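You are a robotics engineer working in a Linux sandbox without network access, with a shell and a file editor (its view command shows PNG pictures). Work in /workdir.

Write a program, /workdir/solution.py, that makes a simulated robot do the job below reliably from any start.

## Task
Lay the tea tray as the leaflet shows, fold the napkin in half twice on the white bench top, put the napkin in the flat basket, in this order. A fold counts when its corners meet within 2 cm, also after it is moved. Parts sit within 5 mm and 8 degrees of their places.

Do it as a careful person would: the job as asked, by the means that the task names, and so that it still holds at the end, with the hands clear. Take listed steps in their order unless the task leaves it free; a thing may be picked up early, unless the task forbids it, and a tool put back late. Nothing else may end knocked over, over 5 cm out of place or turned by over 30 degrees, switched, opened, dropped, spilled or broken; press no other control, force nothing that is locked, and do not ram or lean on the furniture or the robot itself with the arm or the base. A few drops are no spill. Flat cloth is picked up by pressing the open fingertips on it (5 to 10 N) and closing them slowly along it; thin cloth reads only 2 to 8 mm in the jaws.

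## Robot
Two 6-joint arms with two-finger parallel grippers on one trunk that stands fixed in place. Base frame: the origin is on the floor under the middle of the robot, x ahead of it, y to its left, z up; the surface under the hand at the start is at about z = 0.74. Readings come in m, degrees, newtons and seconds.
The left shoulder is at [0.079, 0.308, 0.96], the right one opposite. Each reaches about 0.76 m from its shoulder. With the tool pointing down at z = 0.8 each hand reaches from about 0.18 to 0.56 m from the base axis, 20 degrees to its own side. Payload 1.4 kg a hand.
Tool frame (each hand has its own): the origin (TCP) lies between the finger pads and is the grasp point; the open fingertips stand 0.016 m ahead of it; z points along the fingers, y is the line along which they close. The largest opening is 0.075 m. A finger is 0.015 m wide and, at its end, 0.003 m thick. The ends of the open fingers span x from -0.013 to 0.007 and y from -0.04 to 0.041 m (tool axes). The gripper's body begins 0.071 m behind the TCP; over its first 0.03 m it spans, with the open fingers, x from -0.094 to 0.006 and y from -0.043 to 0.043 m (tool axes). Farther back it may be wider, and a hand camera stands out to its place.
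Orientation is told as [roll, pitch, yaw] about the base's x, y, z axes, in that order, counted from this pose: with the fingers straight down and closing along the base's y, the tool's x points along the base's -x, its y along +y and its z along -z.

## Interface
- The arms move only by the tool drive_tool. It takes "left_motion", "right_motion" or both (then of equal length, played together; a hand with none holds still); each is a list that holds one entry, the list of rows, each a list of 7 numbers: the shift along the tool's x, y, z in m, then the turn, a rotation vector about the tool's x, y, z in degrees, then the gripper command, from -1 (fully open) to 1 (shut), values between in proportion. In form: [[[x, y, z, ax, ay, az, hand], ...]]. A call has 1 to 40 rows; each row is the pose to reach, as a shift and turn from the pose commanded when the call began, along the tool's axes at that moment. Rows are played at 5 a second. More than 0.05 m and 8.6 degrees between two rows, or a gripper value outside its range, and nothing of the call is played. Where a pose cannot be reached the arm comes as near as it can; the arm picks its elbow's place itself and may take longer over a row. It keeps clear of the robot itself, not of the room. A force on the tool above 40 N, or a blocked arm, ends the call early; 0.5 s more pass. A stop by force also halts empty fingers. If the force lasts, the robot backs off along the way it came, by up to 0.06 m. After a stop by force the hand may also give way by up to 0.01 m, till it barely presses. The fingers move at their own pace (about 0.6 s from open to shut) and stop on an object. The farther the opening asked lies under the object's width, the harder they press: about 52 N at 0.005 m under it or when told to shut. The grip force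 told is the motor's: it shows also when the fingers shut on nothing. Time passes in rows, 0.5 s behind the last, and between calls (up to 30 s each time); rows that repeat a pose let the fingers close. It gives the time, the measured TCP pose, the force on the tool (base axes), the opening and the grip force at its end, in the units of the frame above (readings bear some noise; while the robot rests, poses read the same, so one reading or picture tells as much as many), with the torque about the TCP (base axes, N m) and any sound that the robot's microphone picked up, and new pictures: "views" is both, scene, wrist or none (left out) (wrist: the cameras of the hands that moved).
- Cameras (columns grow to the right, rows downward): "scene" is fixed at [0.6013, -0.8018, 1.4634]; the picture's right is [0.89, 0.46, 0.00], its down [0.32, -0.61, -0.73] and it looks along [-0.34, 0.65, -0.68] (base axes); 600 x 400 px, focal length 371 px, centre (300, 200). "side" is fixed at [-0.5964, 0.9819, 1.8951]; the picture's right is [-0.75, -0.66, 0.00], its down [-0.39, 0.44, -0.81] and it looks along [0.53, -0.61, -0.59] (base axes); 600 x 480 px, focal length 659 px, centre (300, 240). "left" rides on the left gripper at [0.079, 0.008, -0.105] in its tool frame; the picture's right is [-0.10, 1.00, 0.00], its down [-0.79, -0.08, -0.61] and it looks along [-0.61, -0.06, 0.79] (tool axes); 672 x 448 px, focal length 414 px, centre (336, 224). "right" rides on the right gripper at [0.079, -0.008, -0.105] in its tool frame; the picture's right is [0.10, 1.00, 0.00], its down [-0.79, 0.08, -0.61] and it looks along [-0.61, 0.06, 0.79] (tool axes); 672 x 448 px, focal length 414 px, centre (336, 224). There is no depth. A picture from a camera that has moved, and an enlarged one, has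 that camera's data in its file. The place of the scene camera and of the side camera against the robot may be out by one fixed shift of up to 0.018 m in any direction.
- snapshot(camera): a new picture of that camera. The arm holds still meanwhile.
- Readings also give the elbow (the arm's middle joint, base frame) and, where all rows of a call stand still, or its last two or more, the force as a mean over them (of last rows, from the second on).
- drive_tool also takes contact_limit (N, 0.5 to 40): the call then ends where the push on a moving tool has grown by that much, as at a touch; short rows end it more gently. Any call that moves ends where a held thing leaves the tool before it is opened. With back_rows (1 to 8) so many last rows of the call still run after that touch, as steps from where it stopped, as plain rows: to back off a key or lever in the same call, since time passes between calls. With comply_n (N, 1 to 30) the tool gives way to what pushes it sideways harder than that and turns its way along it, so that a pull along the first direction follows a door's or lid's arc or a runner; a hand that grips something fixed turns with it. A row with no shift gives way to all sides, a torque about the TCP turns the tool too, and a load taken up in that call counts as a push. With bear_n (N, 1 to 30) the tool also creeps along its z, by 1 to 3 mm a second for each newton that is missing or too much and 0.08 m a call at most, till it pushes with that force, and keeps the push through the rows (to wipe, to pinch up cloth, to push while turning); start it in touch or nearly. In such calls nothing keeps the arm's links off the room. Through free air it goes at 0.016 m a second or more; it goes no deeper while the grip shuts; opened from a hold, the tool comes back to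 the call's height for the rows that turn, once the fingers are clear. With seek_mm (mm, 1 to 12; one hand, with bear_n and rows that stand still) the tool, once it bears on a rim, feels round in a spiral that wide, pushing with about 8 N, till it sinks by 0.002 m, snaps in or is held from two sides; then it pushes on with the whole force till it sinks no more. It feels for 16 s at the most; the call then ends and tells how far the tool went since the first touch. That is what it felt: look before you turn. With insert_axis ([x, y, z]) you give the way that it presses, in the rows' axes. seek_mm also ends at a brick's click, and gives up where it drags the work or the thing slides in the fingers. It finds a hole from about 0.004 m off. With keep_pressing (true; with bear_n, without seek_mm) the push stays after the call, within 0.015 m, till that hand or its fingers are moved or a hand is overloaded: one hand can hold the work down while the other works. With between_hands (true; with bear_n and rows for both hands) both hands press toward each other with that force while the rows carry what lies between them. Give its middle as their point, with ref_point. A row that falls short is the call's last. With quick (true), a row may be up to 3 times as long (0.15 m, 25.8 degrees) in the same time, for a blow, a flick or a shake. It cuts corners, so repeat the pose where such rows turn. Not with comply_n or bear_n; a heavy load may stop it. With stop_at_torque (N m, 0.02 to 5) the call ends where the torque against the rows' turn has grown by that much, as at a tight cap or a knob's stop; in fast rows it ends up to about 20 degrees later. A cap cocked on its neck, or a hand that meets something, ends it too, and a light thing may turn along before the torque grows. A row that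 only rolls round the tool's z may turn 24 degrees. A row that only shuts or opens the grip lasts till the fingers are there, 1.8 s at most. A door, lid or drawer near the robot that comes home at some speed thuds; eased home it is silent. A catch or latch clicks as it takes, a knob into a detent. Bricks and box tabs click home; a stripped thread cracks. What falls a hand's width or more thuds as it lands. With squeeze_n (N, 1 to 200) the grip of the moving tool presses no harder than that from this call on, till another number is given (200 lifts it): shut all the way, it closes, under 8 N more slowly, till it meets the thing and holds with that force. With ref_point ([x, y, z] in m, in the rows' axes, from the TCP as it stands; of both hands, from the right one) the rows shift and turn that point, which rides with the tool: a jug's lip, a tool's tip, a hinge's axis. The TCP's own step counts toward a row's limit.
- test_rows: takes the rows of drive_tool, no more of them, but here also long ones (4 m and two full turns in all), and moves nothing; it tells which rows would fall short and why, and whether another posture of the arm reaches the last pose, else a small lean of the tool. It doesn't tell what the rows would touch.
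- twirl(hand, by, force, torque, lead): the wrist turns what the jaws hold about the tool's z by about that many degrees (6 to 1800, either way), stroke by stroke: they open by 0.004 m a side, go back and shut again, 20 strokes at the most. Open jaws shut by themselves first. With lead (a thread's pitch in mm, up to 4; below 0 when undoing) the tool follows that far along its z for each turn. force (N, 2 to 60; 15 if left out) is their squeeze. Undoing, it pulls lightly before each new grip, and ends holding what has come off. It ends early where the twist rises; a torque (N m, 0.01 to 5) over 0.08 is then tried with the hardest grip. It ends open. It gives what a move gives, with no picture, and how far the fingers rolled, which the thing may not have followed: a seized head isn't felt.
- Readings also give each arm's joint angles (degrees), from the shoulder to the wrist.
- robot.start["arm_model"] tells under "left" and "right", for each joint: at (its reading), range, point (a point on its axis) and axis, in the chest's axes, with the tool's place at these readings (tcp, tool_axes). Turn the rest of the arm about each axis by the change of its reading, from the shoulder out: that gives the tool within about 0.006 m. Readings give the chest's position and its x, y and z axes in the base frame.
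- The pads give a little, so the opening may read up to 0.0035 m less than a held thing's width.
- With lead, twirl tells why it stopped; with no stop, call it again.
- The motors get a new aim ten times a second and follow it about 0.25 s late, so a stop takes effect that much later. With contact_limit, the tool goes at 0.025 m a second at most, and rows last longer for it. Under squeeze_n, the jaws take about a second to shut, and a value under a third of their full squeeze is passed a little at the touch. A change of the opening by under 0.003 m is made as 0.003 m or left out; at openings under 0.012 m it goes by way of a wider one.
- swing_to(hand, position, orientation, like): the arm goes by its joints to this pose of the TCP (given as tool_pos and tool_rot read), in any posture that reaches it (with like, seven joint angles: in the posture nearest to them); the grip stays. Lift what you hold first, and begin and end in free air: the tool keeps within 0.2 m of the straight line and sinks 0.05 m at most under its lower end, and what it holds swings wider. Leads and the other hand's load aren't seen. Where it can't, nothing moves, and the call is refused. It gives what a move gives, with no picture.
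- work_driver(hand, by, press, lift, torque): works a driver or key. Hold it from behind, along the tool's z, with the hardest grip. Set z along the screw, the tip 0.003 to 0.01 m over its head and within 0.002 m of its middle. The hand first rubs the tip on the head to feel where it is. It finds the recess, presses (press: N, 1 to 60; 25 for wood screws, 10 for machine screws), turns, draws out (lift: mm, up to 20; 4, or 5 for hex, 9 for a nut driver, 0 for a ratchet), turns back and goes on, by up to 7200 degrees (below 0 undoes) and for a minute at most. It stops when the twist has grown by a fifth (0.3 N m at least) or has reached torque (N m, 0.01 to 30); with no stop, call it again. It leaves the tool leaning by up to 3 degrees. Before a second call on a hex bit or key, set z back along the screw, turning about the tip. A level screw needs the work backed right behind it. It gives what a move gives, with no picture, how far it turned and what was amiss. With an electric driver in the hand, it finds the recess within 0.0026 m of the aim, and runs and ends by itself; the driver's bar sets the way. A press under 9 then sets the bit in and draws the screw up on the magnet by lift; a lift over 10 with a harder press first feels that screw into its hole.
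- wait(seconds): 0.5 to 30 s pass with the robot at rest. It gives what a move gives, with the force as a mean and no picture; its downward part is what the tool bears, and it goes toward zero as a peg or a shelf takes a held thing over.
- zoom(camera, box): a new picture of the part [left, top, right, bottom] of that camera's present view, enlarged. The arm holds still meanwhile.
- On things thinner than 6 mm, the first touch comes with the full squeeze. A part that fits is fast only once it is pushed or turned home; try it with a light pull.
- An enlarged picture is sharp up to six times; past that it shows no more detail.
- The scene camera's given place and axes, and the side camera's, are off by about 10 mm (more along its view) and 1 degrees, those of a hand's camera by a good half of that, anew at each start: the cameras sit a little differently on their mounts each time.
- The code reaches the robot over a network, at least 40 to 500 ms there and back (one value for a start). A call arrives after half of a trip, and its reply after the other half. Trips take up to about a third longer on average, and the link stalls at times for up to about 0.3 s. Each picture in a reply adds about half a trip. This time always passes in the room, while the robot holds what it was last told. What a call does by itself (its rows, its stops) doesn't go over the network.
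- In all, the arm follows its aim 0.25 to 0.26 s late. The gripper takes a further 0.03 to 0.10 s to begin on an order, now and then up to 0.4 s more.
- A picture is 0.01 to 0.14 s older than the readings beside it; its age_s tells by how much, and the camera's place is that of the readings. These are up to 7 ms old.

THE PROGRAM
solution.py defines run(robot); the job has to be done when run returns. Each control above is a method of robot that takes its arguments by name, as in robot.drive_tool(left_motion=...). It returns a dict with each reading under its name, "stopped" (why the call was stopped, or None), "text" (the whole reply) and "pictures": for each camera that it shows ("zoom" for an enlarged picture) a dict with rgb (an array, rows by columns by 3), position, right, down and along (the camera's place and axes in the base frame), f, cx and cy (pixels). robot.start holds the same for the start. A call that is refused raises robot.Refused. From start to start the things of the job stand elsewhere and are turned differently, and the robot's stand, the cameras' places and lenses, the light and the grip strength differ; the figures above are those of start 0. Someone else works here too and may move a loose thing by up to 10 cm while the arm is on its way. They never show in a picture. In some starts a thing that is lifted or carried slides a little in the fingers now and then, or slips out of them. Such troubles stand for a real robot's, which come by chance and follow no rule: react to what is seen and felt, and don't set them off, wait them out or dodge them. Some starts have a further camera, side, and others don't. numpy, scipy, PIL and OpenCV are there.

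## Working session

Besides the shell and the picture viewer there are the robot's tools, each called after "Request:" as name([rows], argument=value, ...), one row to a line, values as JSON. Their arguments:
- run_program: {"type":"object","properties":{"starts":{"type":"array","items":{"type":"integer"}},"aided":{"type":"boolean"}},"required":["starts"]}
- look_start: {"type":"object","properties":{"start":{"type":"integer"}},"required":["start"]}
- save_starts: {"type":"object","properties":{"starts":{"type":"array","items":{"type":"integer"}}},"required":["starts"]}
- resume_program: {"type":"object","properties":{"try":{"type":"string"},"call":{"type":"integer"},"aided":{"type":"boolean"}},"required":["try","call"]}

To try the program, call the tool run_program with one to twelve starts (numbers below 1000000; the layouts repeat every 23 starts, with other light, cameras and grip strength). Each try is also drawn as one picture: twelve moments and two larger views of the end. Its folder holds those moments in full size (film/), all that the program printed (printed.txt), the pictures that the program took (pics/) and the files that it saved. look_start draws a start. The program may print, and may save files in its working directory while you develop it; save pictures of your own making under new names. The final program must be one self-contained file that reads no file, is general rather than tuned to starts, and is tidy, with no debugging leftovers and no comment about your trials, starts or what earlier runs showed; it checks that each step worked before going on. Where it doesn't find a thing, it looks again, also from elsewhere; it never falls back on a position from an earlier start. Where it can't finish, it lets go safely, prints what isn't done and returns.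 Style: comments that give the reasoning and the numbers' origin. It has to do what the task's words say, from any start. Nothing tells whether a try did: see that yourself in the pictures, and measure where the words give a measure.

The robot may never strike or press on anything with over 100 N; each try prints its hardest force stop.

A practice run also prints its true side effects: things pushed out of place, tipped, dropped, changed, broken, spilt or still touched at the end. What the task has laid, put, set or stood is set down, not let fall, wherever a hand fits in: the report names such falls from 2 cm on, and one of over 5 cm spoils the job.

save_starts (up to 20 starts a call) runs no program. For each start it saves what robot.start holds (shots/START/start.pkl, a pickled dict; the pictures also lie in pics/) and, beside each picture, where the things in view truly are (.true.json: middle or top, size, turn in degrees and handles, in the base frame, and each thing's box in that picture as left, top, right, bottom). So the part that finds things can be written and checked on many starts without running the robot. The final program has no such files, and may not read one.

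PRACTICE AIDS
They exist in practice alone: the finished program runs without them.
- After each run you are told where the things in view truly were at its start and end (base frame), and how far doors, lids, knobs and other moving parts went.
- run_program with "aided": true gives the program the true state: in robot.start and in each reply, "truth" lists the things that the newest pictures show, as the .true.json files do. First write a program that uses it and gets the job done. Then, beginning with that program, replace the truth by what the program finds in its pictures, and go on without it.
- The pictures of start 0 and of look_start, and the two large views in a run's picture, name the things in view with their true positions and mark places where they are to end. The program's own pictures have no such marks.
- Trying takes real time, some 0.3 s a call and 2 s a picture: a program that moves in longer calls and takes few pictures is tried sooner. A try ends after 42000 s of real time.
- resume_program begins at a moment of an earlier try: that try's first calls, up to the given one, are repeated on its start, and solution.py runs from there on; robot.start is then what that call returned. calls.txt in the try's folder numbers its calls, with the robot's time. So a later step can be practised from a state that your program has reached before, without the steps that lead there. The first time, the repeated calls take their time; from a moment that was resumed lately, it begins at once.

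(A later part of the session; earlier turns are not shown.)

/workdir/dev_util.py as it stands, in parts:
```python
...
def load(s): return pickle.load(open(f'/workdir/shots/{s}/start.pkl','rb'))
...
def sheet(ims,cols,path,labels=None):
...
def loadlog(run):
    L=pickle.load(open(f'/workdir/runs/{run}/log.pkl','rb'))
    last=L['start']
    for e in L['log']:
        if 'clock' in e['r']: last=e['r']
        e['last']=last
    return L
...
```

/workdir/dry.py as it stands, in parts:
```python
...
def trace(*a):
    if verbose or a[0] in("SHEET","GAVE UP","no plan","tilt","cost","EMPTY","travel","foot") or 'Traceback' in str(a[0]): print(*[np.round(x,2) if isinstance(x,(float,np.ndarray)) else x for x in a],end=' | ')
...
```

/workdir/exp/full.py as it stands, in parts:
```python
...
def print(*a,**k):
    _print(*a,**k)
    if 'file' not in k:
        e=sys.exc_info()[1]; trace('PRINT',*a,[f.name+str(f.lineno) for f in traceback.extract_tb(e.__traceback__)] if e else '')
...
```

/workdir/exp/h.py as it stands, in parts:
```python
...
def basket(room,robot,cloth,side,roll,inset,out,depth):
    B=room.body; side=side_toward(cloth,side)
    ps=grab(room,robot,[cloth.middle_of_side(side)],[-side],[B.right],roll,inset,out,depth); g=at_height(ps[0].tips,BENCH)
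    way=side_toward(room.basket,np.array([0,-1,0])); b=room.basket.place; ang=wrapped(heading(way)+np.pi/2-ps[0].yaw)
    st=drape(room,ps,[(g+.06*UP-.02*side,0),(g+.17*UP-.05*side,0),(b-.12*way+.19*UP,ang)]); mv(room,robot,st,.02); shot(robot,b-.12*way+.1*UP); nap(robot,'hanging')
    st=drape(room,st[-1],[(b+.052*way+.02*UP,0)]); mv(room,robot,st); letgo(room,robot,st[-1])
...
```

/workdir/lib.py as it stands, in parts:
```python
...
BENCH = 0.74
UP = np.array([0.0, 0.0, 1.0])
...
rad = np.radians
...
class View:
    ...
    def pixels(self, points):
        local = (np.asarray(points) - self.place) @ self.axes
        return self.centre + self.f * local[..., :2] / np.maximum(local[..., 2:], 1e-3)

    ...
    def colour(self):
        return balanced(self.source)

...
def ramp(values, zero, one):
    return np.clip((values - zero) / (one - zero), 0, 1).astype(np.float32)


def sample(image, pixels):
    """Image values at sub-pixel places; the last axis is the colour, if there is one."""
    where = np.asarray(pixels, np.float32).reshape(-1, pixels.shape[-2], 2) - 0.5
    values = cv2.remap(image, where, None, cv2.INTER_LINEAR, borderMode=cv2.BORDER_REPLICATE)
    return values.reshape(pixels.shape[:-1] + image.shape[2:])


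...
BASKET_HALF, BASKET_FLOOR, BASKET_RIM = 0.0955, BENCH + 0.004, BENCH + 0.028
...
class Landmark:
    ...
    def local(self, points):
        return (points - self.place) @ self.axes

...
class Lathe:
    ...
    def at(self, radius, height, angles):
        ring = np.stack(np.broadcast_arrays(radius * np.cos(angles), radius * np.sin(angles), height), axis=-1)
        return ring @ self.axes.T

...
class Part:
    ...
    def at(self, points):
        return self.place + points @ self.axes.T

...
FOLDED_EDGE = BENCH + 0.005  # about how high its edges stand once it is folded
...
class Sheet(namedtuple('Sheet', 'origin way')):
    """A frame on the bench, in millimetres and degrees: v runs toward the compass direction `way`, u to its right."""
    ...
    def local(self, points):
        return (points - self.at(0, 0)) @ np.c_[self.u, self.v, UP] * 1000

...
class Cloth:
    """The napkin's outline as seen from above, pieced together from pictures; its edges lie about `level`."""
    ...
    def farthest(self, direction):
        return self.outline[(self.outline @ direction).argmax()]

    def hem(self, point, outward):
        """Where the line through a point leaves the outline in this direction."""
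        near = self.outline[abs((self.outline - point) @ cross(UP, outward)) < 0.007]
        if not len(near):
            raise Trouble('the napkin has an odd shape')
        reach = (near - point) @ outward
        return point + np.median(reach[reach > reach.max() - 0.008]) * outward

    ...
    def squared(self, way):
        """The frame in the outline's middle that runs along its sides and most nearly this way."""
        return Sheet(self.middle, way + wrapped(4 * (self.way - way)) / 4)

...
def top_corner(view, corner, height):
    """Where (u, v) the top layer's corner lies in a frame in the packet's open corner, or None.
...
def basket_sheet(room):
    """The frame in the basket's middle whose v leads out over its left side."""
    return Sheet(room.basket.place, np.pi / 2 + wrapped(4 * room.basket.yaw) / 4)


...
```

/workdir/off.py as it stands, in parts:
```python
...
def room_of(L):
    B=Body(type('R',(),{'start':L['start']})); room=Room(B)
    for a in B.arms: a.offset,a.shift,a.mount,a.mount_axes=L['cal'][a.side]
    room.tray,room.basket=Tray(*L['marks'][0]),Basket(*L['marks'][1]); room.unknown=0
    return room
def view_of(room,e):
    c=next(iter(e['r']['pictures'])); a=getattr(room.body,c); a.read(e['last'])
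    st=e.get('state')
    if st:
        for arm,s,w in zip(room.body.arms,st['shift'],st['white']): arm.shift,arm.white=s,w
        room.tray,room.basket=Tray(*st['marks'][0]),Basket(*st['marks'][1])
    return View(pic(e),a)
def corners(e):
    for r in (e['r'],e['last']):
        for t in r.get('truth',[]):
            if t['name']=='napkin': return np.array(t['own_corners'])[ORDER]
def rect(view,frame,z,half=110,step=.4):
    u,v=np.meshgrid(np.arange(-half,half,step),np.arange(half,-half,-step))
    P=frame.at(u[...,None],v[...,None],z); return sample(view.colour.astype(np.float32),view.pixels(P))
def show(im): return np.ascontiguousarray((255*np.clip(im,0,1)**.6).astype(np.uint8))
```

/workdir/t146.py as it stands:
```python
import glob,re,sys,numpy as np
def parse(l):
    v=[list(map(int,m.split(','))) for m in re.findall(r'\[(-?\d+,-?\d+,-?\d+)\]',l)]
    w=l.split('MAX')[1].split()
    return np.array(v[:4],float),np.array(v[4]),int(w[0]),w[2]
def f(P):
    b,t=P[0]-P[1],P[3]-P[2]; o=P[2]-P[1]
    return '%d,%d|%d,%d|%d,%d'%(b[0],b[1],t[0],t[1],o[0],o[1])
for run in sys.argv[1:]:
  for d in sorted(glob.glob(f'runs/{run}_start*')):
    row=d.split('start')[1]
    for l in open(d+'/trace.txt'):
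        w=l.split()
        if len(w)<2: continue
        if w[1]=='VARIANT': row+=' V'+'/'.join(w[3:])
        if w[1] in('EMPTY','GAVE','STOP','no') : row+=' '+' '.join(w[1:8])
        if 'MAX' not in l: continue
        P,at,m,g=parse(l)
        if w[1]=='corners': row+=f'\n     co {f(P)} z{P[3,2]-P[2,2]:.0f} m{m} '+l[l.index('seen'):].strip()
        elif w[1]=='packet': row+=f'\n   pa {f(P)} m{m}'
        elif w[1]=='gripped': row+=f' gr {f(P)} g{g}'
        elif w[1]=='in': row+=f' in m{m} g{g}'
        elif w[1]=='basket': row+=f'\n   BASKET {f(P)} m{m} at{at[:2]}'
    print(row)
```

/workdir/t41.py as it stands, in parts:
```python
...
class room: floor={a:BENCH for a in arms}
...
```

```bash
cd /workdir && cat t141.py t142.py; python3 t146.py 050; python3 t142.py 050 4 230 232 235 239 242 245 247 250 209 212
```

```text
from off import *
import sys,re
# t141.py RUN label cols starts : last picture before the trace line `label`
ims=[];lab=[]
for s in sys.argv[4:]:
    L=loadlog(f'{sys.argv[1]}_start{s}'); room=room_of(L)
    n=[int(l.split()[0]) for l in open(f'runs/{sys.argv[1]}_start{s}/trace.txt') if len(l.split())>1 and l.split()[1]==sys.argv[2]]
    if not n: continue
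    es=[e for e in L['log'] if e['r'].get('pictures') and e['n']<=n[0] and 'right' in e['r']['pictures']]
    e=es[-1]; v=view_of(room,e); C=corners(e)
    cl=Cloth(room,[v],FOLDED_EDGE); fr=cl.squared(0.2)
    im=show(rect(v,fr,6,110,.5))
    if C is not None:
      for c,col in zip(fr.local(C),[(0,0,255),(0,200,255),(0,255,0),(255,255,0)]): cv2.circle(im,(int((c[0]+110)/.5),int((110-c[1])/.5)),3,col,1)
    ims.append(im); lab.append(f"{s} {e['n']}")
sheet(ims,int(sys.argv[3]),'v/a.png',lab); print(lab)
from off import *
import sys,re
# t142.py RUN cols starts : last full view of the basket
ims=[];lab=[]
for s in sys.argv[3:]:
    L=loadlog(f'{sys.argv[1]}_start{s}'); room=room_of(L)
    es=[e for e in L['log'] if e['r'].get('pictures') and 'right' in e['r']['pictures']]
    best=None
    for e in es[::-1][:4]:
        v=view_of(room,e); fr=Sheet(room.basket.place,basket_sheet(room).way-np.pi/2)
        sc=v.shows(v.pixels(fr.at(*np.moveaxis(grid_over([-80,-80],[81,81],20).reshape(-1,2,1),1,0)))[None]).mean()
        if best is None or sc>best[0]+.05: best=sc,e,v,fr
    sc,e,v,fr=best; C=corners(e)
    im=show(rect(v,fr,6,110,.5))
    if C is not None:
      for c,col in zip(fr.local(C),[(0,0,255),(0,200,255),(0,255,0),(255,255,0)]): cv2.circle(im,(int((c[0]+110)/.5),int((110-c[1])/.5)),3,col,1)
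    ims.append(im); lab.append(f"{s} {e['n']}")
sheet(ims,int(sys.argv[2]),'v/a.png',lab); print(lab)
209 V7/7
     co 1,-2|11,-7|-4,4 z1 m13 seen [11,-7] true [11,-7] far [3,1]
     co 2,-2|10,-1|-6,3 z2 m10 seen [7,-1] true [10,-1] far [4,-3]
   pa 2,-2|10,-1|-6,3 m10 gr 2,1|16,5|-9,-3 g2.4 in m19 g2.2
     co 1,0|20,2|-7,-5 z1 m20 seen [18,6] true [20,3] far [2,2]
     co 1,-1|9,8|-7,-5 z0 m12 seen [-3,2] true [9,8] far [-6,-10]
   BASKET 1,-1|7,9|-6,-6 m12 at[-73  63]
210 V7/3 GAVE UP the napkin does not lie
211 V13/3 GAVE UP four attempts did not do
212 V13/7
     co 5,1|6,-8|-2,0 z1 m9 seen [7,-7] true [6,-8] far [4,3]
   pa 5,0|6,-8|-2,0 m9 gr 5,0|10,-10|-5,-3 g11.2 in m22 g3.5
     co -2,0|22,-4|-6,-10 z2 m23 seen [15,-12] true [17,-15] far [-2,5]
     co 0,2|13,3|-3,-5 z1 m13 seen [9,-12] true [10,-4] far [0,4]
     co -2,1|14,9|-4,-9 z1 m16 seen [8,8] true [11,-1] far [-1,3]
   BASKET -2,1|14,9|-4,-9 m16 at[-70  71]
230 V7/3
     co -10,-2|6,-1|-8,3 z3 m10 seen [6,-1] true [6,0] far [2,2]
   pa -10,-1|6,-1|-8,3 m10 gr -9,0|7,-2|-5,5 g2.7 in m20 g2.3
     co -14,-1|7,-1|-3,5 z2 m18 seen [22,-12] true [18,4] far [-1,7]
     co -14,0|-1,3|3,6 z0 m24 seen [1,1] true [16,9] far [-18,-15]
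   BASKET -14,-2|-1,3|3,6 m24 at[-65  68]
232 V13/3
     co 5,-1|12,-4|-13,-2 z5 m20 seen [15,-8] true [13,-5] far [5,-6]
     co 5,-1|9,0|-9,-6 z10 m19 seen [2,-11] true [9,0] far [-4,-17]
   pa 5,-1|9,0|-9,-6 m19 gr 5,-1|28,1|-13,-6 g2.6 in m32 g2.3
     co 3,-1|30,3|-5,-3 z4 m30 seen [28,-2] true [30,3] far [2,0]
     co 3,1|16,6|-7,1 z6 m18 seen [17,9] true [16,6] far [2,2]
     co 2,1|15,7|-9,2 z3 m17 seen [15,12] true [15,7] far [3,4]
     co 2,2|10,8|-10,3 z1 m13 seen [12,13] true [10,9] far [3,2]
     co 2,1|8,9|-9,5 z0 m14 seen [-1,3] true [0,0] far [4,3]
   BASKET 2,1|8,9|-9,5 m14 at[-71  83]
235 V7/7
     co 10,0|12,-5|-5,4 z1 m15 seen [11,-7] true [12,-5] far [3,-2]
     co 9,1|7,1|-4,3 z1 m13 seen [5,1] true [6,1] far [3,-3]
   pa 9,1|7,1|-4,3 m13 gr 7,1|7,0|-3,3 g2.6 in m18 g2.2
     co 5,0|16,0|0,2 z0 m16 seen [15,4] true [16,0] far [0,2]
     co 4,-1|8,3|0,1 z1 m9 seen [7,7] true [8,3] far [1,1]
   BASKET 4,-1|8,3|0,1 m9 at[-71  66]
239 V13/7
     co 2,1|10,-9|-4,8 z1 m13 seen [10,-10] true [10,-9] far [3,0]
     co 1,0|8,-2|-5,7 z1 m9 seen [7,-3] true [8,-2] far [3,-2]
   pa 1,0|8,-2|-5,7 m9 gr 2,1|10,-4|-4,7 g2.6 in m16 g2.6
     co -2,1|14,-1|-2,-2 z2 m15 seen [13,1] true [14,-4] far [-3,0]
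     co -2,0|8,2|-1,-3 z1 m8 seen [6,-14] true [8,-1] far [-2,0]
     co -2,0|6,11|-2,-2 z2 m12 seen [-1,-5] true [0,0] far [-1,-2]
   BASKET -2,1|7,9|-2,-1 m12 at[-52  87]
242 V7/3
     co 7,-1|6,-8|-4,3 z2 m11 seen [7,-15] true [7,-8] far [5,0]
     co 5,3|3,1|-4,2 z1 m9 seen [4,2] true [3,1] far [7,-4]
   pa 5,3|3,1|-4,2 m9 gr 6,2|4,0|-3,1 g3.1 in m12 g2.9
     co -1,1|7,1|-1,-9 z2 m11 seen [6,-13] true [7,-9] far [0,7]
     co -2,3|8,4|-3,-9 z1 m12 seen [8,-2] true [8,-7] far [0,5]
   BASKET -2,3|8,4|-3,-9 m12 at[-69  82]
245 V13/3
     co 3,0|9,-8|-2,6 z1 m11 seen [7,-16] true [8,-8] far [3,0]
     co 3,0|9,-8|-2,6 z1 m11 seen [8,-14] true [8,-8] far [4,0]
     co 3,0|9,-8|-2,6 z1 m11 seen [7,-16] true [8,-8] far [3,-1]
     co 3,0|9,-8|-2,6 z1 m11 seen [8,-15] true [8,-8] far [4,0]
     co 3,0|9,-8|-2,6 z1 m11 seen [8,-15] true [8,-8] far [4,0]
   pa 3,0|8,-8|-1,6 m11 gr 4,2|9,-10|-1,6 g2.9 in m18 g2.9
     co 0,0|18,-6|-3,3 z2 m18 seen [17,-14] true [17,-6] far [3,4]
     co -1,1|10,5|-2,1 z0 m12 seen [12,8] true [11,6] far [2,0]
     co -1,0|6,6|-3,1 z0 m7 seen [-1,-11] true [6,5] far [-3,-6]
   BASKET -1,0|6,6|-3,1 m7 at[-65  68]
247 V7/7
     co 2,2|8,-8|-1,5 z1 m11 seen [9,-7] true [8,-8] far [1,1]
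   pa 3,2|8,-8|0,5 m11 gr 4,2|14,-10|-1,4 g3.2 in m20 g2.9
     co 1,1|19,-6|0,-5 z2 m22 seen [19,-9] true [18,-12] far [-2,0]
     co 2,1|10,1|0,-1 z1 m10 seen [10,3] true [9,0] far [-2,-3]
   BASKET 2,1|10,0|0,-1 m10 at[-60  74]
250 V13/7
     co 0,-2|10,-7|-5,5 z1 m12 seen [10,-8] true [10,-7] far [1,0]
     co 0,-3|9,-3|-6,3 z2 m9 seen [7,-13] true [9,-2] far [1,-2]
     co 0,-2|6,4|-5,1 z1 m7 seen [5,3] true [6,3] far [2,-3]
   pa 0,-2|6,3|-5,2 m7 gr -1,-2|8,2|-6,2 g2.4 in m16 g2.4
     co -1,-1|13,2|2,-2 z0 m16 seen [17,5] true [15,0] far [-1,1]
     co -1,-2|5,4|2,-3 z1 m8 seen [5,6] true [7,1] far [-1,1]
   BASKET -1,-2|5,4|2,-3 m8 at[-66  73]
['230 114', '232 187', '235 144', '239 154', '242 121', '245 181', '247 114', '250 147', '209 146', '212 139']
```

View /workdir/v/a.png

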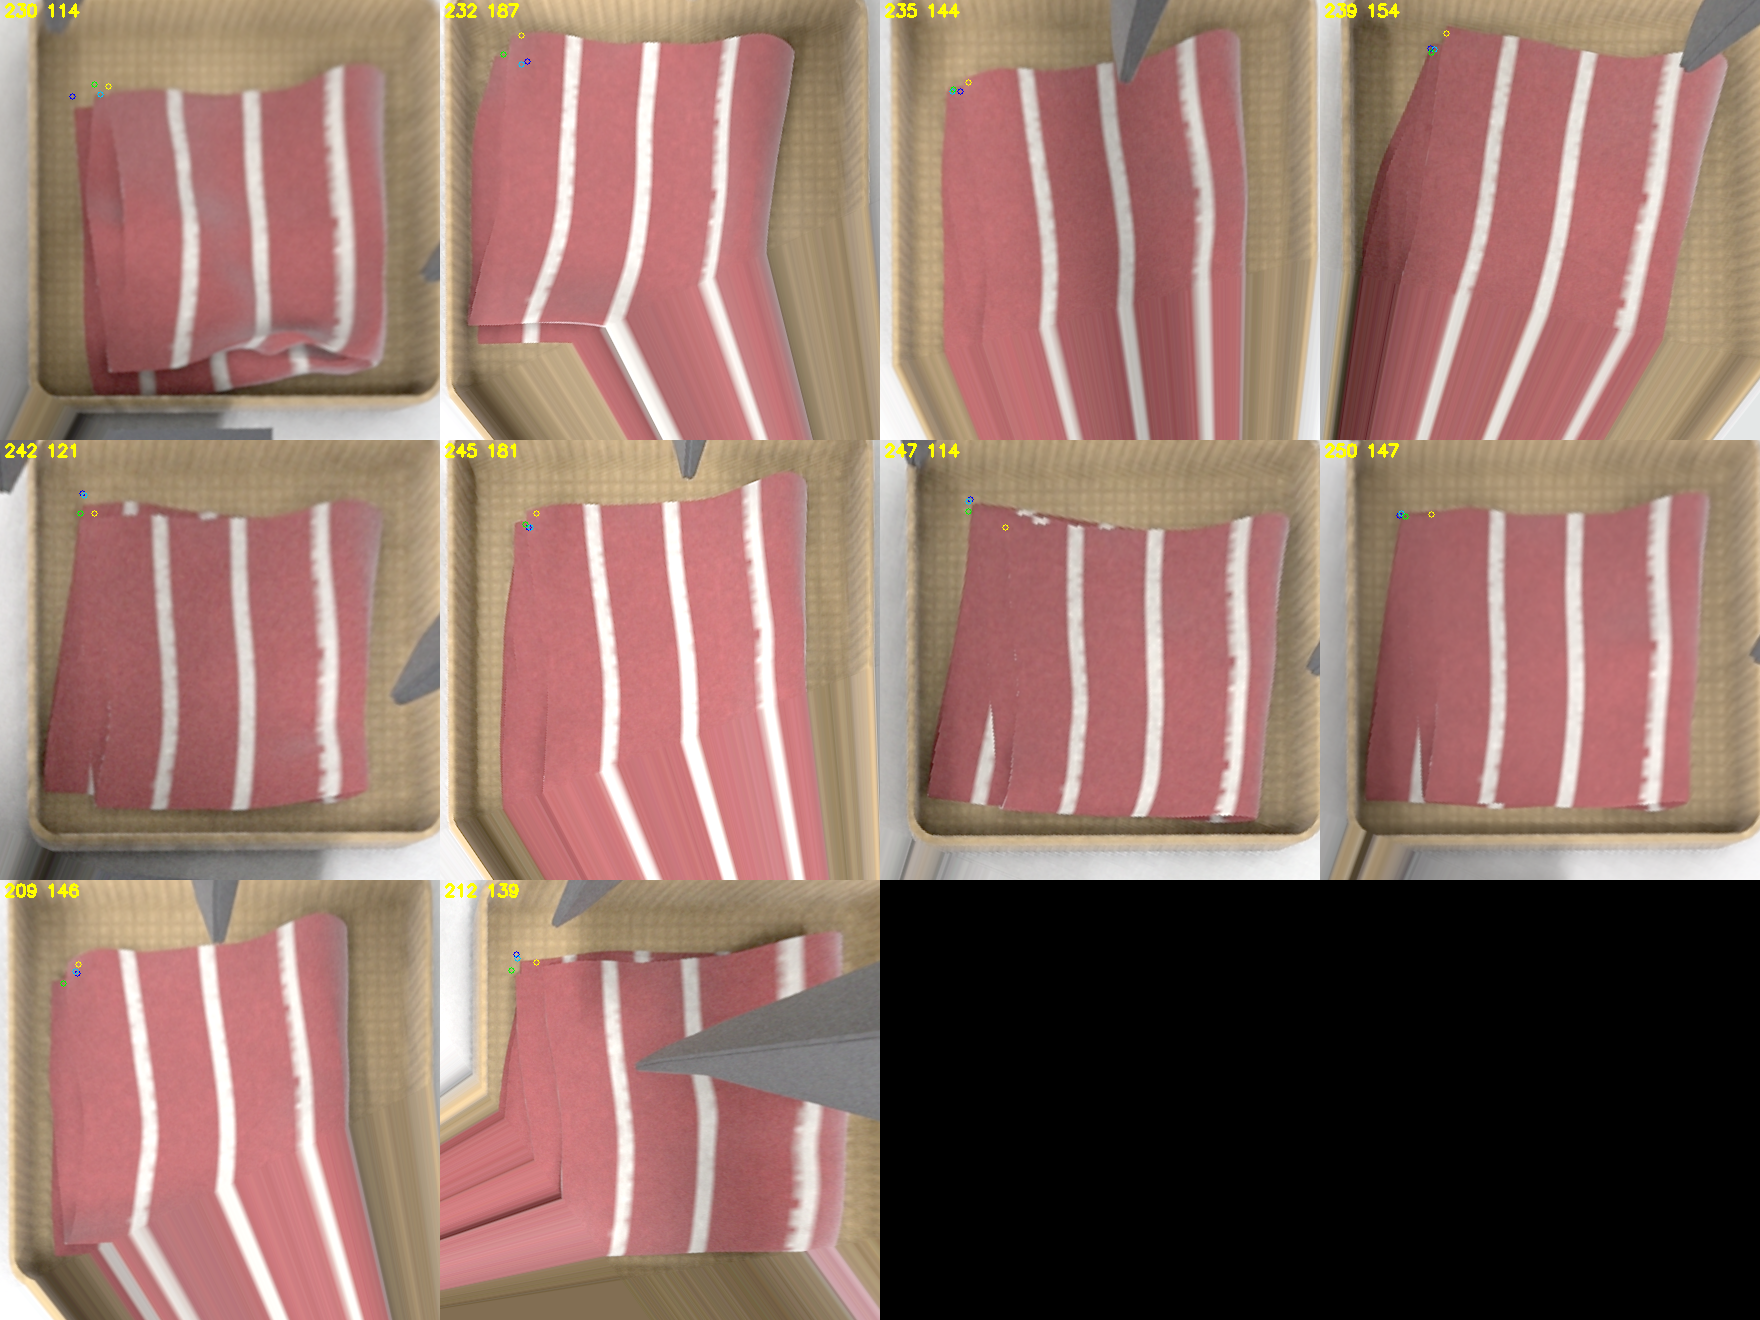

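```bash
cd /workdir && cat > t150.py <<'E'
from off import *
import sys,re
# t150.py RUN label cols starts : best full view of the napkin between the previous 'low' and the trace line `label`
ims=[];lab=[]
for s in sys.argv[4:]:
    L=loadlog(f'{sys.argv[1]}_start{s}'); room=room_of(L)
    T=[l.split() for l in open(f'runs/{sys.argv[1]}_start{s}/trace.txt')]
    n0=[int(l[0]) for l in T if len(l)>1 and l[1]=='lower']
    if not n0: continue
    n1=[int(l[0]) for l in T if len(l)>1 and l[1]=='CLOTH' and int(l[0])>n0[-1]]
    es=[e for e in L['log'] if e['r'].get('pictures') and n0[-1]<e['n']<=n1[0] and 'right' in e['r']['pictures']]
    best=None
    for e in es:
        v=view_of(room,e); cl=Cloth(room,[v],FOLDED_EDGE)
        if best is None or cl.sure.mean()>best[0]: best=cl.sure.mean(),e,v,cl
    _,e,v,cl=best; C=corners(e); fr=cl.squared(0.2)
    im=show(rect(v,fr,6,110,.5))
    if C is not None:
      for c,col in zip(fr.local(C),[(0,0,255),(0,200,255),(0,255,0),(255,255,0)]): cv2.circle(im,(int((c[0]+110)/.5),int((110-c[1])/.5)),3,col,1)
    ims.append(im); lab.append(f"{s} {e['n']} "+' '.join(T[0][2:]))
sheet(ims,int(sys.argv[3]),'v/a.png',lab); print(lab)
E
python3 t150.py 050 x 4 230 232 235 239 242 245 247 250 209 212
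```

```text
['230 81 0 7 3', '232 81 1 13 3', '235 78 2 7 7', '239 77 3 13 7', '242 76 4 7 3', '245 77 5 13 3', '247 81 6 7 7', '250 89 7 13 7', '209 80 10 7 7', '212 84 11 13 7']
```

View /workdir/v/a.png

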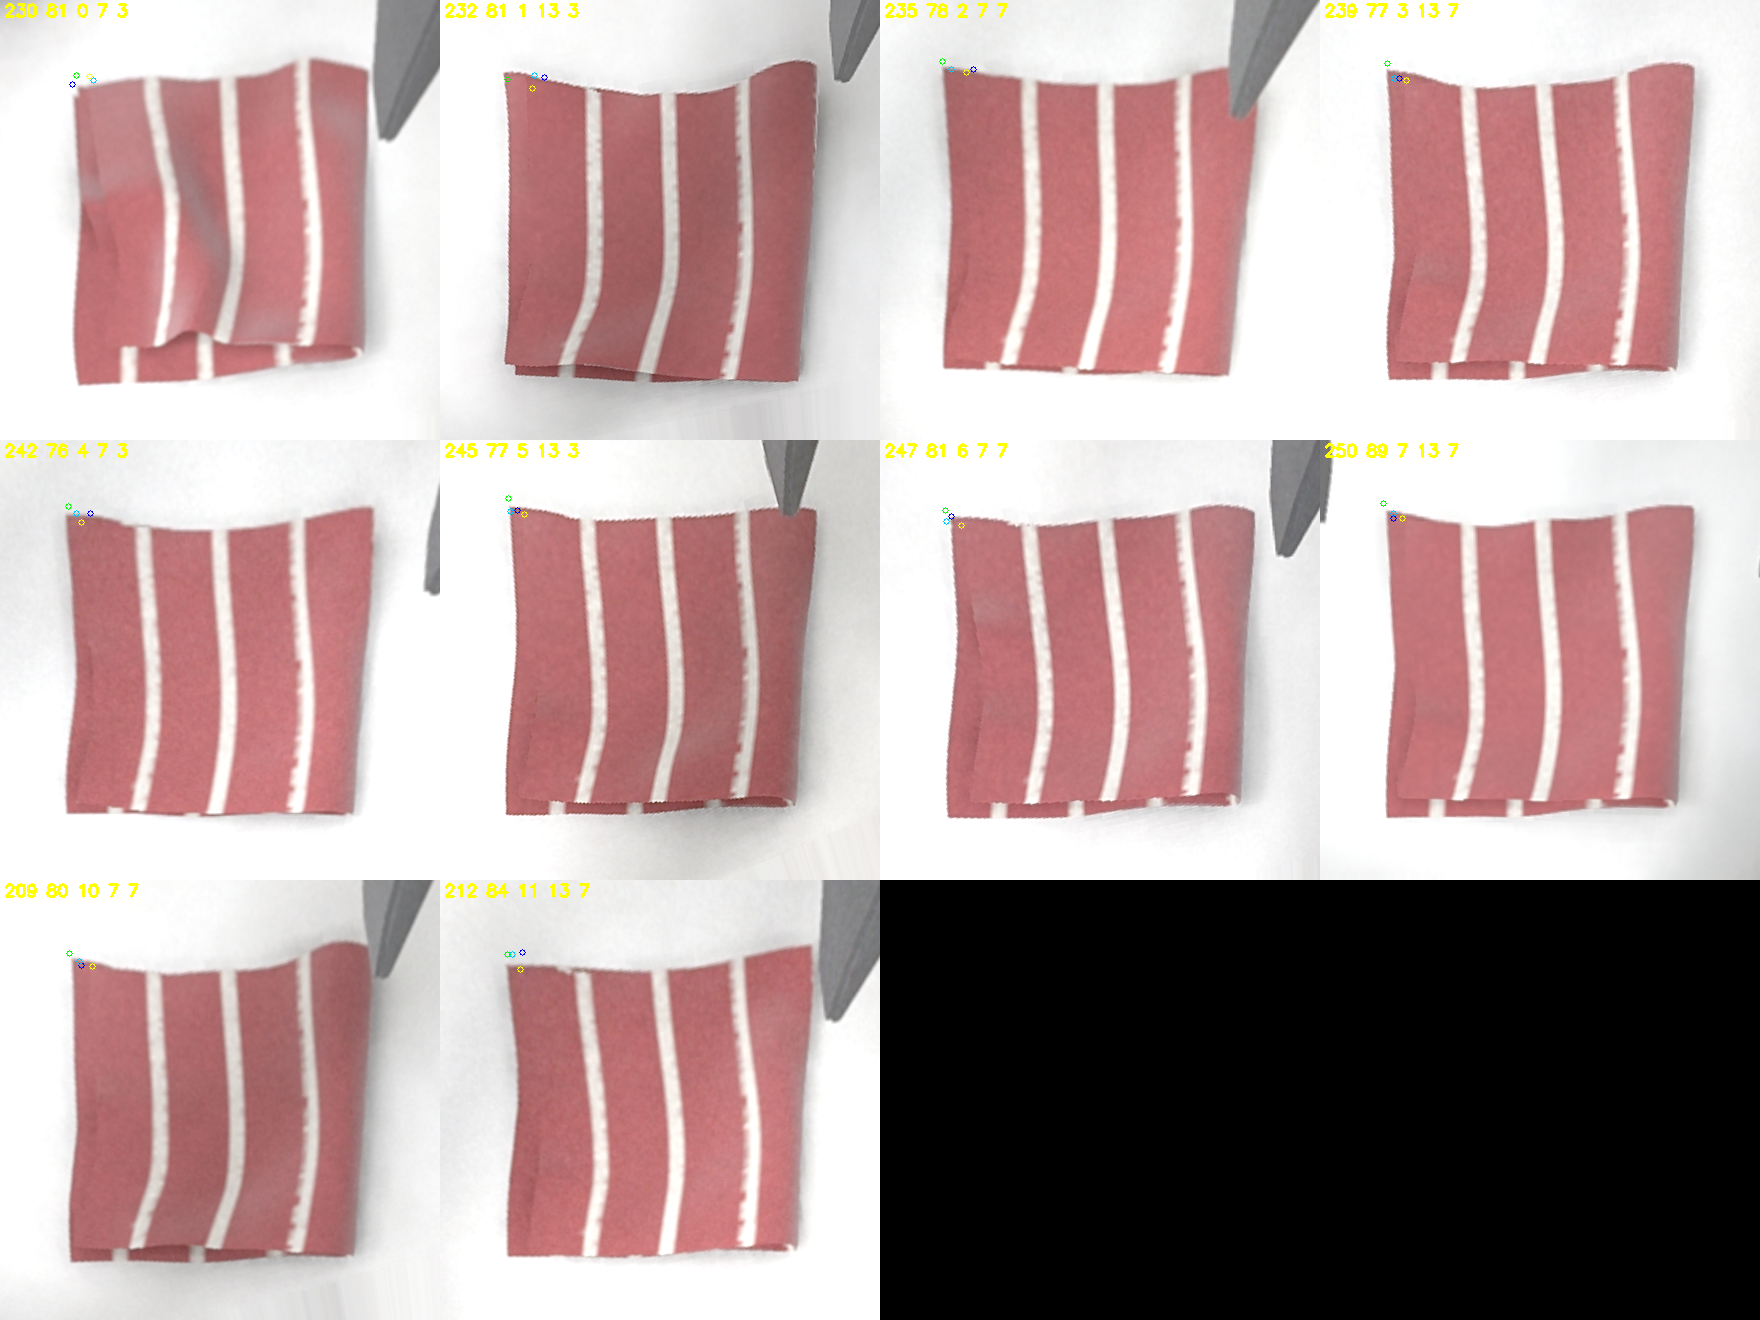

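```bash
cd /workdir && sed -n 1,173p src/60_survey.py && sed -n 1,20p src/10_geometry.py && grep -n "def peer" -A32 src/50_room.py
```

```text
# ---------------------------------------------------------------- the survey

WORK_AREA = (0.19, -0.80), (0.86, 0.74)
# Looks over the left half of the bench, mirrored for the right: spot (x, y), yaw, tilt, distance.
# The first four cover it; the others see it from elsewhere.
OVERVIEW = [(0.32, 0.33, 0, 0, 0.38), (0.52, 0.50, 10, 12, 0.40), (0.54, 0.16, -10, 12, 0.40), (0.66, 0.34, 0, 22, 0.42),
            (0.36, 0.14, -40, 5, 0.38), (0.36, 0.54, 40, 5, 0.38), (0.58, 0.26, -45, 18, 0.40),
            (0.58, 0.46, 45, 18, 0.40), (0.62, 0.02, -20, 25, 0.40), (0.66, 0.62, 25, 25, 0.42)]
# Looks at a landmark (yaw, tilt, distance) that turn the wrist's three joints enough to tell their errors apart.
ROUND_LOOKS = [(0, 0, 0.34), (70, 0, 0.33), (-70, 0, 0.33), (40, 12, 0.35), (-40, 12, 0.35), (100, 10, 0.33),
               (-100, 10, 0.33)]
SIDE_LOOKS = [(45, 15, 0.42), (80, 20, 0.45), (110, 20, 0.45)]


def overview(room, arm, looks):
    views = (room.peer(arm, np.array([x, arm.sign * y, BENCH]), arm.sign * yaw, tilt, distance)
             for x, y, yaw, tilt, distance in looks)
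    return [view for view in views if view]


def looks_everywhere(room, looks):
    views = []
    for arm in room.body.arms:
        room.park(room.body.other(arm))
        views += overview(room, arm, looks)
    return views


def looks_at(room, spot, swings, tilt, distance, arm=None):
    """Pictures of a spot by this hand or the nearer one, from these directions off its straight way there, as asked for."""
    arm = arm or min(room.body.arms, key=lambda arm: arm.bearing(spot)[1])
    room.park(room.body.other(arm))
    ahead = np.degrees(arm.bearing(spot)[0])
    yield from filter(None, (room.peer(arm, spot, ahead + swing, tilt, distance) for swing in swings))


def sightings_of(landmark, views, turned=15, least=0.45):
    """What these views tell of a landmark that is known only roughly, if they show enough of it."""
    found = []
    for view in views:
        score, seen = landmark.search(view, np.degrees(landmark.yaw) + np.arange(-turned, turned + 1, 5))
        try:
            if score > least:
                found.append(seen.sight(view)._replace(landmark=landmark))
        except Trouble:
            pass
    return found


def note_move(room, landmark, place, yaw):
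    """Note a new pose of the basket, or of the tray with what stands on it."""
    before, riders = copy(landmark), [part for part in room.parts if not off_tray(room, part.place)]
    landmark.__init__(*place[:2], yaw)
    for part in riders if landmark is room.tray else ():
        part.place = landmark.place + landmark.axes @ before.local(part.place)
        part.axes = landmark.axes @ before.axes.T @ part.axes


def was_moved(room, landmark):
    """Look whether someone has moved the tray or the basket; if so, note where it is now."""
    # The napkin may cover two thirds of the basket.
    least = 0.45 if landmark is room.tray else 0.25
    for view in looks_at(room, landmark.place, (0, 45, -45, 90, -90), 0, 0.36):
        for sighting in sightings_of(landmark, [view.without(room.parts)], 40, least):
            axes = view.axes @ sighting.seen.axes.T
            place, yaw = view.place - axes @ sighting.seen.place, heading(axes[:, 0])
            trace('LANDMARK', type(landmark).__name__, ((place - landmark.place) * 1e3).round(1), round(np.degrees(wrapped(yaw - landmark.yaw)), 1))
            if apart(place, landmark.place) < 0.008 and abs(wrapped(yaw - landmark.yaw)) < rad(3):
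                return False
            note_move(room, landmark, place, yaw)
            return True
    trace('LANDMARK unseen')
    return False


def fit_agreeing(arm, sightings, landmark, worst):
    """Calibrate an arm, leaving out sightings that misfit by over 3 times their expected error.

    One that misfits by over `worst` shows that a landmark has been moved.
    """
    while len(sightings) >= 3:
        # Across the bench the arm is stretched, and gives half as much again.
        misfits = fit_arm(arm, sightings, [landmark]) / [1 if one.landmark is landmark else 1.5 for one in sightings]
        misfits[[arm.elbow(one.view.q) < LEAST_ELBOW for one in sightings]] = 3
        trace('calibrate', arm.side, misfits.round(1))
        if misfits.max() < 3:
            return
        if misfits.max() > worst:
            break
        del sightings[misfits.argmax()]
    raise Trouble(f'the {arm.side} arm could not be calibrated')


def calibrate(room, arm, kind, worst):
    """Find the landmark on an arm's side of the bench and calibrate the arm by it; gives it and the views taken."""
    room.park(room.body.other(arm))
    views = []
    for looks in (OVERVIEW[:4], OVERVIEW[4:]):
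        views += overview(room, arm, looks)
        score, landmark = max((kind.search(view) for view in views), key=lambda match: match[0])
        if score > 0.62:
            break
    if score < 0.5:
        raise Trouble(f'the {kind.__name__.lower()} is not to be seen')
    close = [view for view in (room.peer(arm, landmark.place, *look) for look in ROUND_LOOKS) if view]
    views += close
    find_mount(arm, views)
    for view in views:
        view.recalibrate()
    sightings = sightings_of(landmark, close)
    fit_agreeing(arm, sightings, landmark, worst)
    if room.tray:
        # The tray ties the second arm into the first one's frame.
        across_bench = [view for view in (room.peer(arm, room.tray.place, *look) for look in SIDE_LOOKS) if view]
        fit_agreeing(arm, sightings + sightings_of(room.tray, across_bench), landmark, worst)
        views += across_bench
    for view in views:
        view.recalibrate()
    # Where the arm turns out to have been at full stretch, its camera was not where the readings put it.
    return landmark, [view for view in views if arm.elbow(view.q) > LEAST_ELBOW]


def find_parts(room, views):
    """Find the seven parts, looking again from elsewhere if one is not seen twice over."""
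    for looks in (OVERVIEW[4:], OVERVIEW[:4], ()):
        # The teapot comes first, as bits of it look like its lid.
        parts = []
        for kind, count in ((TEAPOT, 1), (TIN, 1), (CUP, 3), (LID, 1), (STRAINER, 1)):
            parts += agreed_parts(kind, views, *WORK_AREA, BENCH, parts)[:count]
        if len(parts) == 7 and min(part.score for part in parts) > 0.55:
            break
        views = views + looks_everywhere(room, looks)
    if len(parts) < 7:
        raise Trouble('not all parts of the tea set are to be seen')
    room.parts, room.unknown = parts, 0.0
    tin = parts[1]
    for view in views:
        seek_label(room, tin, view)


def seek_label(room, tin, view):
    """Unless the tin's turn is known, learn what this view tells of it."""
    if view and not room.label_known and view.inside(view.pixels(tin.middle)):
        seen = tin.fitted(view, standing(TIN), room.others(tin))
        if seen.score > 0.7:
            room.note_label(seen, view, room.others(tin))
            tin.axes = seen.axes


def calibrate_both(room):
    """Calibrate both arms in one frame; gives the views taken."""
    for worst in (8, 8, np.inf):
        try:
            room.tray = room.basket = None
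            room.tray, left_views = calibrate(room, room.body.left, Tray, worst)
            room.basket, right_views = calibrate(room, room.body.right, Basket, worst)
            if was_moved(room, room.tray):
                raise Trouble('the tray, which ties the arms together, was moved meanwhile')
            return left_views + right_views
        except Trouble as trouble:
            print(f'Trying again: {trouble}.')
    raise Trouble('the arms could not be calibrated')


def survey(room):
    """Calibrate the arms and find everything on the bench."""
    for arm in room.body.arms:
        room.body.renew_aim(arm)
    views = calibrate_both(room)
    room.leaflet = Leaflet.search(views)
    find_parts(room, views)
    with suppress(Trouble):
        room.napkin = Sheet(Cloth(room, views[:4] + [view for view in views if view.arm is room.body.right][:4], BENCH).middle, 0.0)
import re
from collections import namedtuple
from contextlib import suppress
from copy import copy
from functools import cache, cached_property, lru_cache, partial
from itertools import accumulate, chain, islice, product

import cv2
import numpy as np
from scipy.optimize import least_squares
from scipy.spatial import cKDTree
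from scipy.spatial.distance import cdist
from scipy.spatial.transform import Rotation

BENCH = 0.74
UP = np.array([0.0, 0.0, 1.0])
FINGERS_DOWN = np.diag([-1.0, 1.0, -1.0])
rad = np.radians


152:    def peer(self, arm, spot, yaw, tilt, distance):
153-        """A picture of a spot, from as near to this direction (degrees) and distance as can be, or None."""
154-        clearance = self.gauge(arm)
155-        options = product((0, 15, -15, 35, -35), (0, 8, -8, 16, 26, 36), (1, 0.88, 1.12, 0.76, 1.3))
156-        for swing, lean, share in sorted(options, key=lambda o: abs(o[0]) / 2 + abs(o[1]) + 60 * abs(o[2] - 1)):
157-            axes = hand_axes(rad(yaw + swing), rad(tilt + lean))
158-            goal = arm.solve(spot - axes @ (share * distance * SIGHT_LINE + arm.mount), axes)
159-            try:
160-                if goal is not None and arm.elbow(goal) > EASY_ELBOW and clearance(goal, FULL_GAP) > 0.02 and self.go(arm, goal):
161-                    return self.body.look(arm)
162-            except Trouble:
163-                break
164-        return None
165-
166-
167-def from_trunk(points):
168-    """Distance of points from the slab and the two shoulder posts on it."""
169-    x, y, z = points.T
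170-    beyond = np.maximum(np.c_[x - SLAB_FRONT, abs(y) - SLAB_HALF, z - SLAB_TOP], 0)
171-    return np.minimum(np.linalg.norm(beyond, axis=1), np.maximum(np.hypot(x - 0.06, abs(y) - 0.3) - 0.06, z - 1.02))
172-
173-
174-def drawn_in(arm, place, axes, seed):
175-    """The posture for a pose; where reach runs out, the hand draws back toward the shoulder. None if that fails."""
176-    there = arm.pose(seed)
177-    if np.allclose(there[0], place, atol=1e-4) and np.allclose(there[1], axes, atol=1e-3):
178-        return seed
179-    back = -flat(arm.bearing(place)[0])
180-    postures = (arm.solve(place + by * back, axes, seed) for by in (0, 0.008, 0.02, 0.04, 0.07, 0.11))
181-    return next((q for q in postures if q is not None and arm.elbow(q) > min(arm.elbow(seed), EASY_ELBOW) - 0.03), None)
182-
183-
184-def lifted(arm, q, z):
```

```bash
cd /workdir && cat src/*.py > lib.py && cat > t151.py <<'E'
from off import *
import sys,re
from scipy.ndimage import maximum_filter1d
def top2(view, cloth, corner, side, height):
    us, vs = np.arange(12, 84), side * np.arange(-66, 14, 2)
    white = ramp(view.colour[..., 2] / view.colour[..., 0], 0.7, 0.9)
    sides, middles = ([sample(white, view.pixels(corner.at(us[:, None] + by, vs[:, None, None], height))) for by in (-reach, reach)]
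                      for reach in (8, 1.5))
    lines = np.minimum(*middles) - np.maximum(*sides) - 0.4
    left = corner.local(cloth.hem(corner.at(20, vs[0]), -corner.u))[0]
    lines[0, abs(us - left - 42) > 20] = -99
    totals = np.array(list(accumulate(lines, lambda before, row: row + maximum_filter1d(before, 3))))
    row, column = np.unravel_index(totals.argmax(), totals.shape)
    end = corner.at(us[column], vs[row])
    h=corner.local(cloth.hem(end, side*corner.v))[1]
    u=np.mean([us[totals[r].argmax()] for r in range(row-4,row+1)])
    return us[column]-30, u-30, vs[row], vs[row]-h, totals.max()
if __name__=='__main__':
  R=[]
  for run in sys.argv[1:]:
    for d in sorted(glob.glob(f'runs/{run}_start*')):
        L=loadlog(d[5:]); room=room_of(L)
        for l in open(d+'/trace.txt'):
            w=l.split()
            if len(w)>1 and w[1]=='corners':
                e=L['log'][int(w[0])-1]; v=view_of(room,e); C=corners(e)
                inb=abs(room.basket.local(C.mean(0))[:2]).max()<.12
                floor=1000*(BASKET_FLOOR-BENCH)*inb
                cl=Cloth(room,[v],BENCH+(floor+3)/1000)
                way=(basket_sheet(room).way-np.pi/2) if inb else None
                T=[x.split() for x in open(d+'/trace.txt')]; way=rad(float([x for x in T if len(x)>1 and x[1]=='CLOTH' and int(x[0])<=int(w[0])][-1][4]))
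                s=Sheet(0*UP,way); c=Sheet(cl.farthest(s.v-s.u),way)
                old=top_corner(v,c,floor+3); new=top2(v,cl,c,1,floor+3)
                Tl=c.local(C)[:,:2]; far=Tl[(Tl@[-1,1]).argmax()]; tr=np.array([Tl[3,0]-Tl[:,0].min(),Tl[3,1]-Tl[:,1].max()])
                print(d[5:],w[0],int(inb),'true',tr.round(),'old',old.round() if old is not None else None,'new',np.round(new,1))
                if old is not None: R.append([*tr,*old,*new])
  R=np.array(R)
  for n,i,j in(('old u',2,0),('old v',3,1),('new u',4,0),('new u mean',5,0),('new v',6,1),('new v hem',7,1)):
    e=R[:,i]-R[:,j]; print(n,e.mean().round(1),e.std().round(1),np.percentile(e,[2,10,50,90,98]).round(1))
E
python3 t151.py 050 049 | tail -100
```

```text
050_start209 84 0 true [11. -7.] old [11. -8.] new [11.  11.  -8.  -0.3 17.5]
050_start209 99 0 true [10. -1.] old [ 7. -1.] new [ 8.   8.  -2.  -2.  19.4]
050_start209 132 1 true [20. -3.] old [18.  6.] new [16.  17.   6.   2.2 21.9]
050_start209 146 1 true [9. 0.] old [-2.  2.] new [-3.  -2.2  2.   2.9 20.5]
050_start212 88 0 true [ 6. -8.] old [ 7. -7.] new [ 7.   8.4 -4.  -3.5 18.7]
050_start212 124 1 true [ 21. -15.] old [ 15. -12.] new [ 16.   16.6 -10.   -5.8  16.2]
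050_start212 137 1 true [13. -4.] old [ 9. -1.] new [10.  10.8  2.  -3.4 19.6]
050_start212 149 1 true [14. -1.] old [8. 7.] new [ 9.   9.   6.   0.9 19.8]
050_start230 85 0 true [ 8. -0.] old [ 6. -0.] new [ 7.   7.   4.  -0.5 20.6]
050_start230 116 1 true [18. -1.] old [ 22. -12.] new [19.  19.4  8.   0.7 20.8]
050_start230 131 1 true [16.  0.] old [1. 1.] new [ 2.   1.8 -2.   2.1 18. ]
050_start232 85 0 true [13. -7.] old [14. -8.] new [14.  14.8 -8.  -0.1 16.9]
050_start232 98 0 true [ 9. -6.] old [  2. -11.] new [  3.    3.  -12.   -1.6  16.1]
050_start232 133 1 true [30. -0.] old [28. -2.] new [29.  29.4  0.   2.  20.1]
050_start232 146 1 true [16.  0.] old [17.  9.] new [17.  17.   8.   2.2 21.7]
050_start232 161 1 true [15.  0.] old [15. 12.] new [16.  16.4 10.   1.1 23. ]
050_start232 174 1 true [10.  0.] old [ 9. 12.] new [10.  10.6 10.   1.1 22.6]
050_start232 187 1 true [9. 0.] old [-1.  3.] new [ 0.  -0.4  0.   0.8 20.1]
050_start235 82 0 true [12. -5.] old [11. -8.] new [13.  12.8 -8.  -1.5 17.1]
050_start235 97 0 true [6. 0.] old [5. 1.] new [ 6.   6.   0.  -1.3 19.1]
050_start235 130 1 true [16.  0.] old [15.  3.] new [14.  14.8  4.   3.2 20. ]
050_start235 144 1 true [8. 0.] old [8. 8.] new [ 7.   7.6  8.   2.2 21.3]
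050_start239 79 0 true [10. -9.] old [ 10. -10.] new [ 11.   11.  -10.   -1.8  17. ]
050_start239 90 0 true [ 8. -2.] old [ 7. -3.] new [ 8.   8.4 -2.  -1.8 19.6]
050_start239 125 1 true [14. -4.] old [13.  2.] new [13.  13.8  2.   0.9 19.7]
050_start239 139 1 true [ 8. -1.] old [7. 5.] new [ 6.   6.8  6.   1.2 20.3]
050_start239 154 1 true [6. 0.] old [1. 2.] new [ 1.   1.   2.   1.4 18.7]
050_start242 78 0 true [ 7. -8.] old [  7. -15.] new [ 8.   8.4 -6.   0.5 17.7]
050_start242 92 0 true [3. 0.] old [4. 2.] new [ 5.   5.   2.  -0.2 20.2]
050_start242 123 1 true [ 7. -9.] old [  6. -13.] new [ 8.   8.4 -2.  -4.  17.1]
050_start242 137 1 true [ 8. -7.] old [ 8. -2.] new [ 8.   8.8 -2.  -2.  17. ]
050_start245 81 0 true [ 8. -8.] old [  7. -16.] new [ 9.   9.  -6.   0.1 16. ]
050_start245 91 0 true [ 8. -8.] old [  8. -14.] new [ 9.   9.2 -6.   0.7 16.7]
050_start245 101 0 true [ 8. -8.] old [  7. -16.] new [ 8.   8.4 -8.  -0.2 16.3]
050_start245 111 0 true [ 8. -8.] old [ 8. -8.] new [ 9.   9.4 -6.   0.1 16.6]
050_start245 121 0 true [ 8. -8.] old [ 8. -8.] new [ 9.   9.2 -6.   0.1 17.2]
050_start245 152 1 true [17. -6.] old [ 16. -13.] new [18.  18.6 -4.   0.6 18.9]
050_start245 167 1 true [11.  0.] old [12.  8.] new [11.  11.4  6.  -0.2 21.8]
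050_start245 181 1 true [6. 0.] old [ -1. -11.] new [ 1.   1.   2.   0.5 20.5]
050_start247 85 0 true [ 8. -8.] old [ 9. -7.] new [10.  10.8 -4.  -0.8 18.6]
050_start247 116 1 true [ 19. -12.] old [19. -9.] new [20.  20.8 -6.  -2.8 17.9]
050_start247 129 1 true [10. -1.] old [ 9. -7.] new [10.  10.6  4.   1.4 20.6]
050_start250 91 0 true [10. -7.] old [ 9. -9.] new [11.  11.  -8.  -0.5 17.5]
050_start250 106 0 true [ 9. -2.] old [ 8. -3.] new [ 9.   9.4 -2.  -0.8 19.5]
050_start250 121 0 true [6. 0.] old [5. 3.] new [ 5.   5.8  4.   0.2 20.9]
050_start250 149 1 true [16.  0.] old [17.  5.] new [16.  16.6  6.   2.4 21. ]
050_start250 165 1 true [8. 0.] old [5. 6.] new [ 7.   7.2  8.   0.2 21.9]
old u -1.9 3.3 [-11.4  -6.2  -1.    0.6   1.7]
old v 0.8 5.5 [-10.6  -6.5   0.8   7.9  12. ]
new u -1.3 3.3 [-11.9  -5.2   0.    1.2   1.6]
new u mean -1.0 3.4 [-11.2  -4.9   0.5   1.6   2.3]
new v 3.2 3.7 [-2.9 -1.3  2.5  8.  10. ]
new v hem 3.6 3.0 [-0.8 -0.1  2.7  7.8  9.2]
```

```bash
cd /workdir && grep -n "SIGHT_LINE" src/*.py | head -3; grep -n "BASKET_FLOOR" src/35*.py | head -3; cat > t152.py <<'E'
from off import *
import sys
ims=[];lab=[]
for s in sys.argv[2:]:
    L=loadlog(f'{sys.argv[1]}_start{s}'); room=room_of(L)
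    T=[l.split() for l in open(f'runs/{sys.argv[1]}_start{s}/trace.txt')]
    n=[int(l[0]) for l in T if len(l)>1 and l[1]=='flat'][0]
    es=[e for e in L['log'] if e['r'].get('pictures') and e['n']<=n][-3:]
    best=None
    for e in es:
        v=view_of(room,e)
        try: cl=Cloth(room,[v],BENCH+.001)
        except Trouble: continue
        if best is None or cl.sure.mean()>best[0]: best=cl.sure.mean(),e,v,cl
    _,e,v,cl=best; fr=cl.squared(0.)
    us=np.arange(-170,170,.5); c=sample(v.colour.astype(np.float32),v.pixels(fr.at(us[None,:,None],np.arange(-20,20,2)[:,None,None],1))).mean(0)
    w=(c[:,2]/c[:,0]>.8).astype(int); ed=us[np.nonzero(np.diff(w))[0]]
    print(s,(ed[1:-1].reshape(-1,2).mean(1)-ed[0]).round(1) if len(ed)%2==0 else ed,ed[-1]-ed[0])
E
python3 t152.py 050 230 232 235 239 242 245; python3 - <<'E'
import json,glob
o=[]
for s in range(23):
    for f in sorted(glob.glob(f'/workdir/shots/{s}/**/*scene*.true.json',recursive=True))[:1]:
        T=json.load(open(f)); T=T if isinstance(T,list) else T.get('things',T)
        for t in T:
            if t['name']=='napkin':
                import numpy as np
                c=np.array(t['own_corners']); d=c[3]-c[0]; o.append(round(np.degrees(np.arctan2(d[1],d[0]))))
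print(o)
E
```

```text
src/50_room.py:23:SIGHT_LINE = np.array([-0.454, 0.0, 0.891])
src/50_room.py:158:            goal = arm.solve(spot - axes @ (share * distance * SIGHT_LINE + arm.mount), axes)
17:BASKET_HALF, BASKET_FLOOR, BASKET_RIM = 0.0955, BENCH + 0.004, BENCH + 0.028
230 [ 24.   63.2 103.8 143.8 184.2 224.8 265. ] 291.5
232 [ 33.   72.8 113.5 153.8 194.2 235.  275.2] 302.0
235 [ 32.5  72.8 113.8 154.2 194.5 235.8 276. ] 303.0
239 [ 32.8  72.5 113.  153.2 193.8 234.2 274.2] 301.0
242 [ 32.5  72.5 113.5 154.  194.2 235.5 275.8] 302.5
245 [ 33.   73.  113.5 166.  195.5 235.8 276.2] 303.5
[-2, -2, 2, -2, -1, 2, -6, -4, -2, -2, -2, -2, 2, -1, -4, -1, -2, -2, 1, -5, 1, -2, 0]
```

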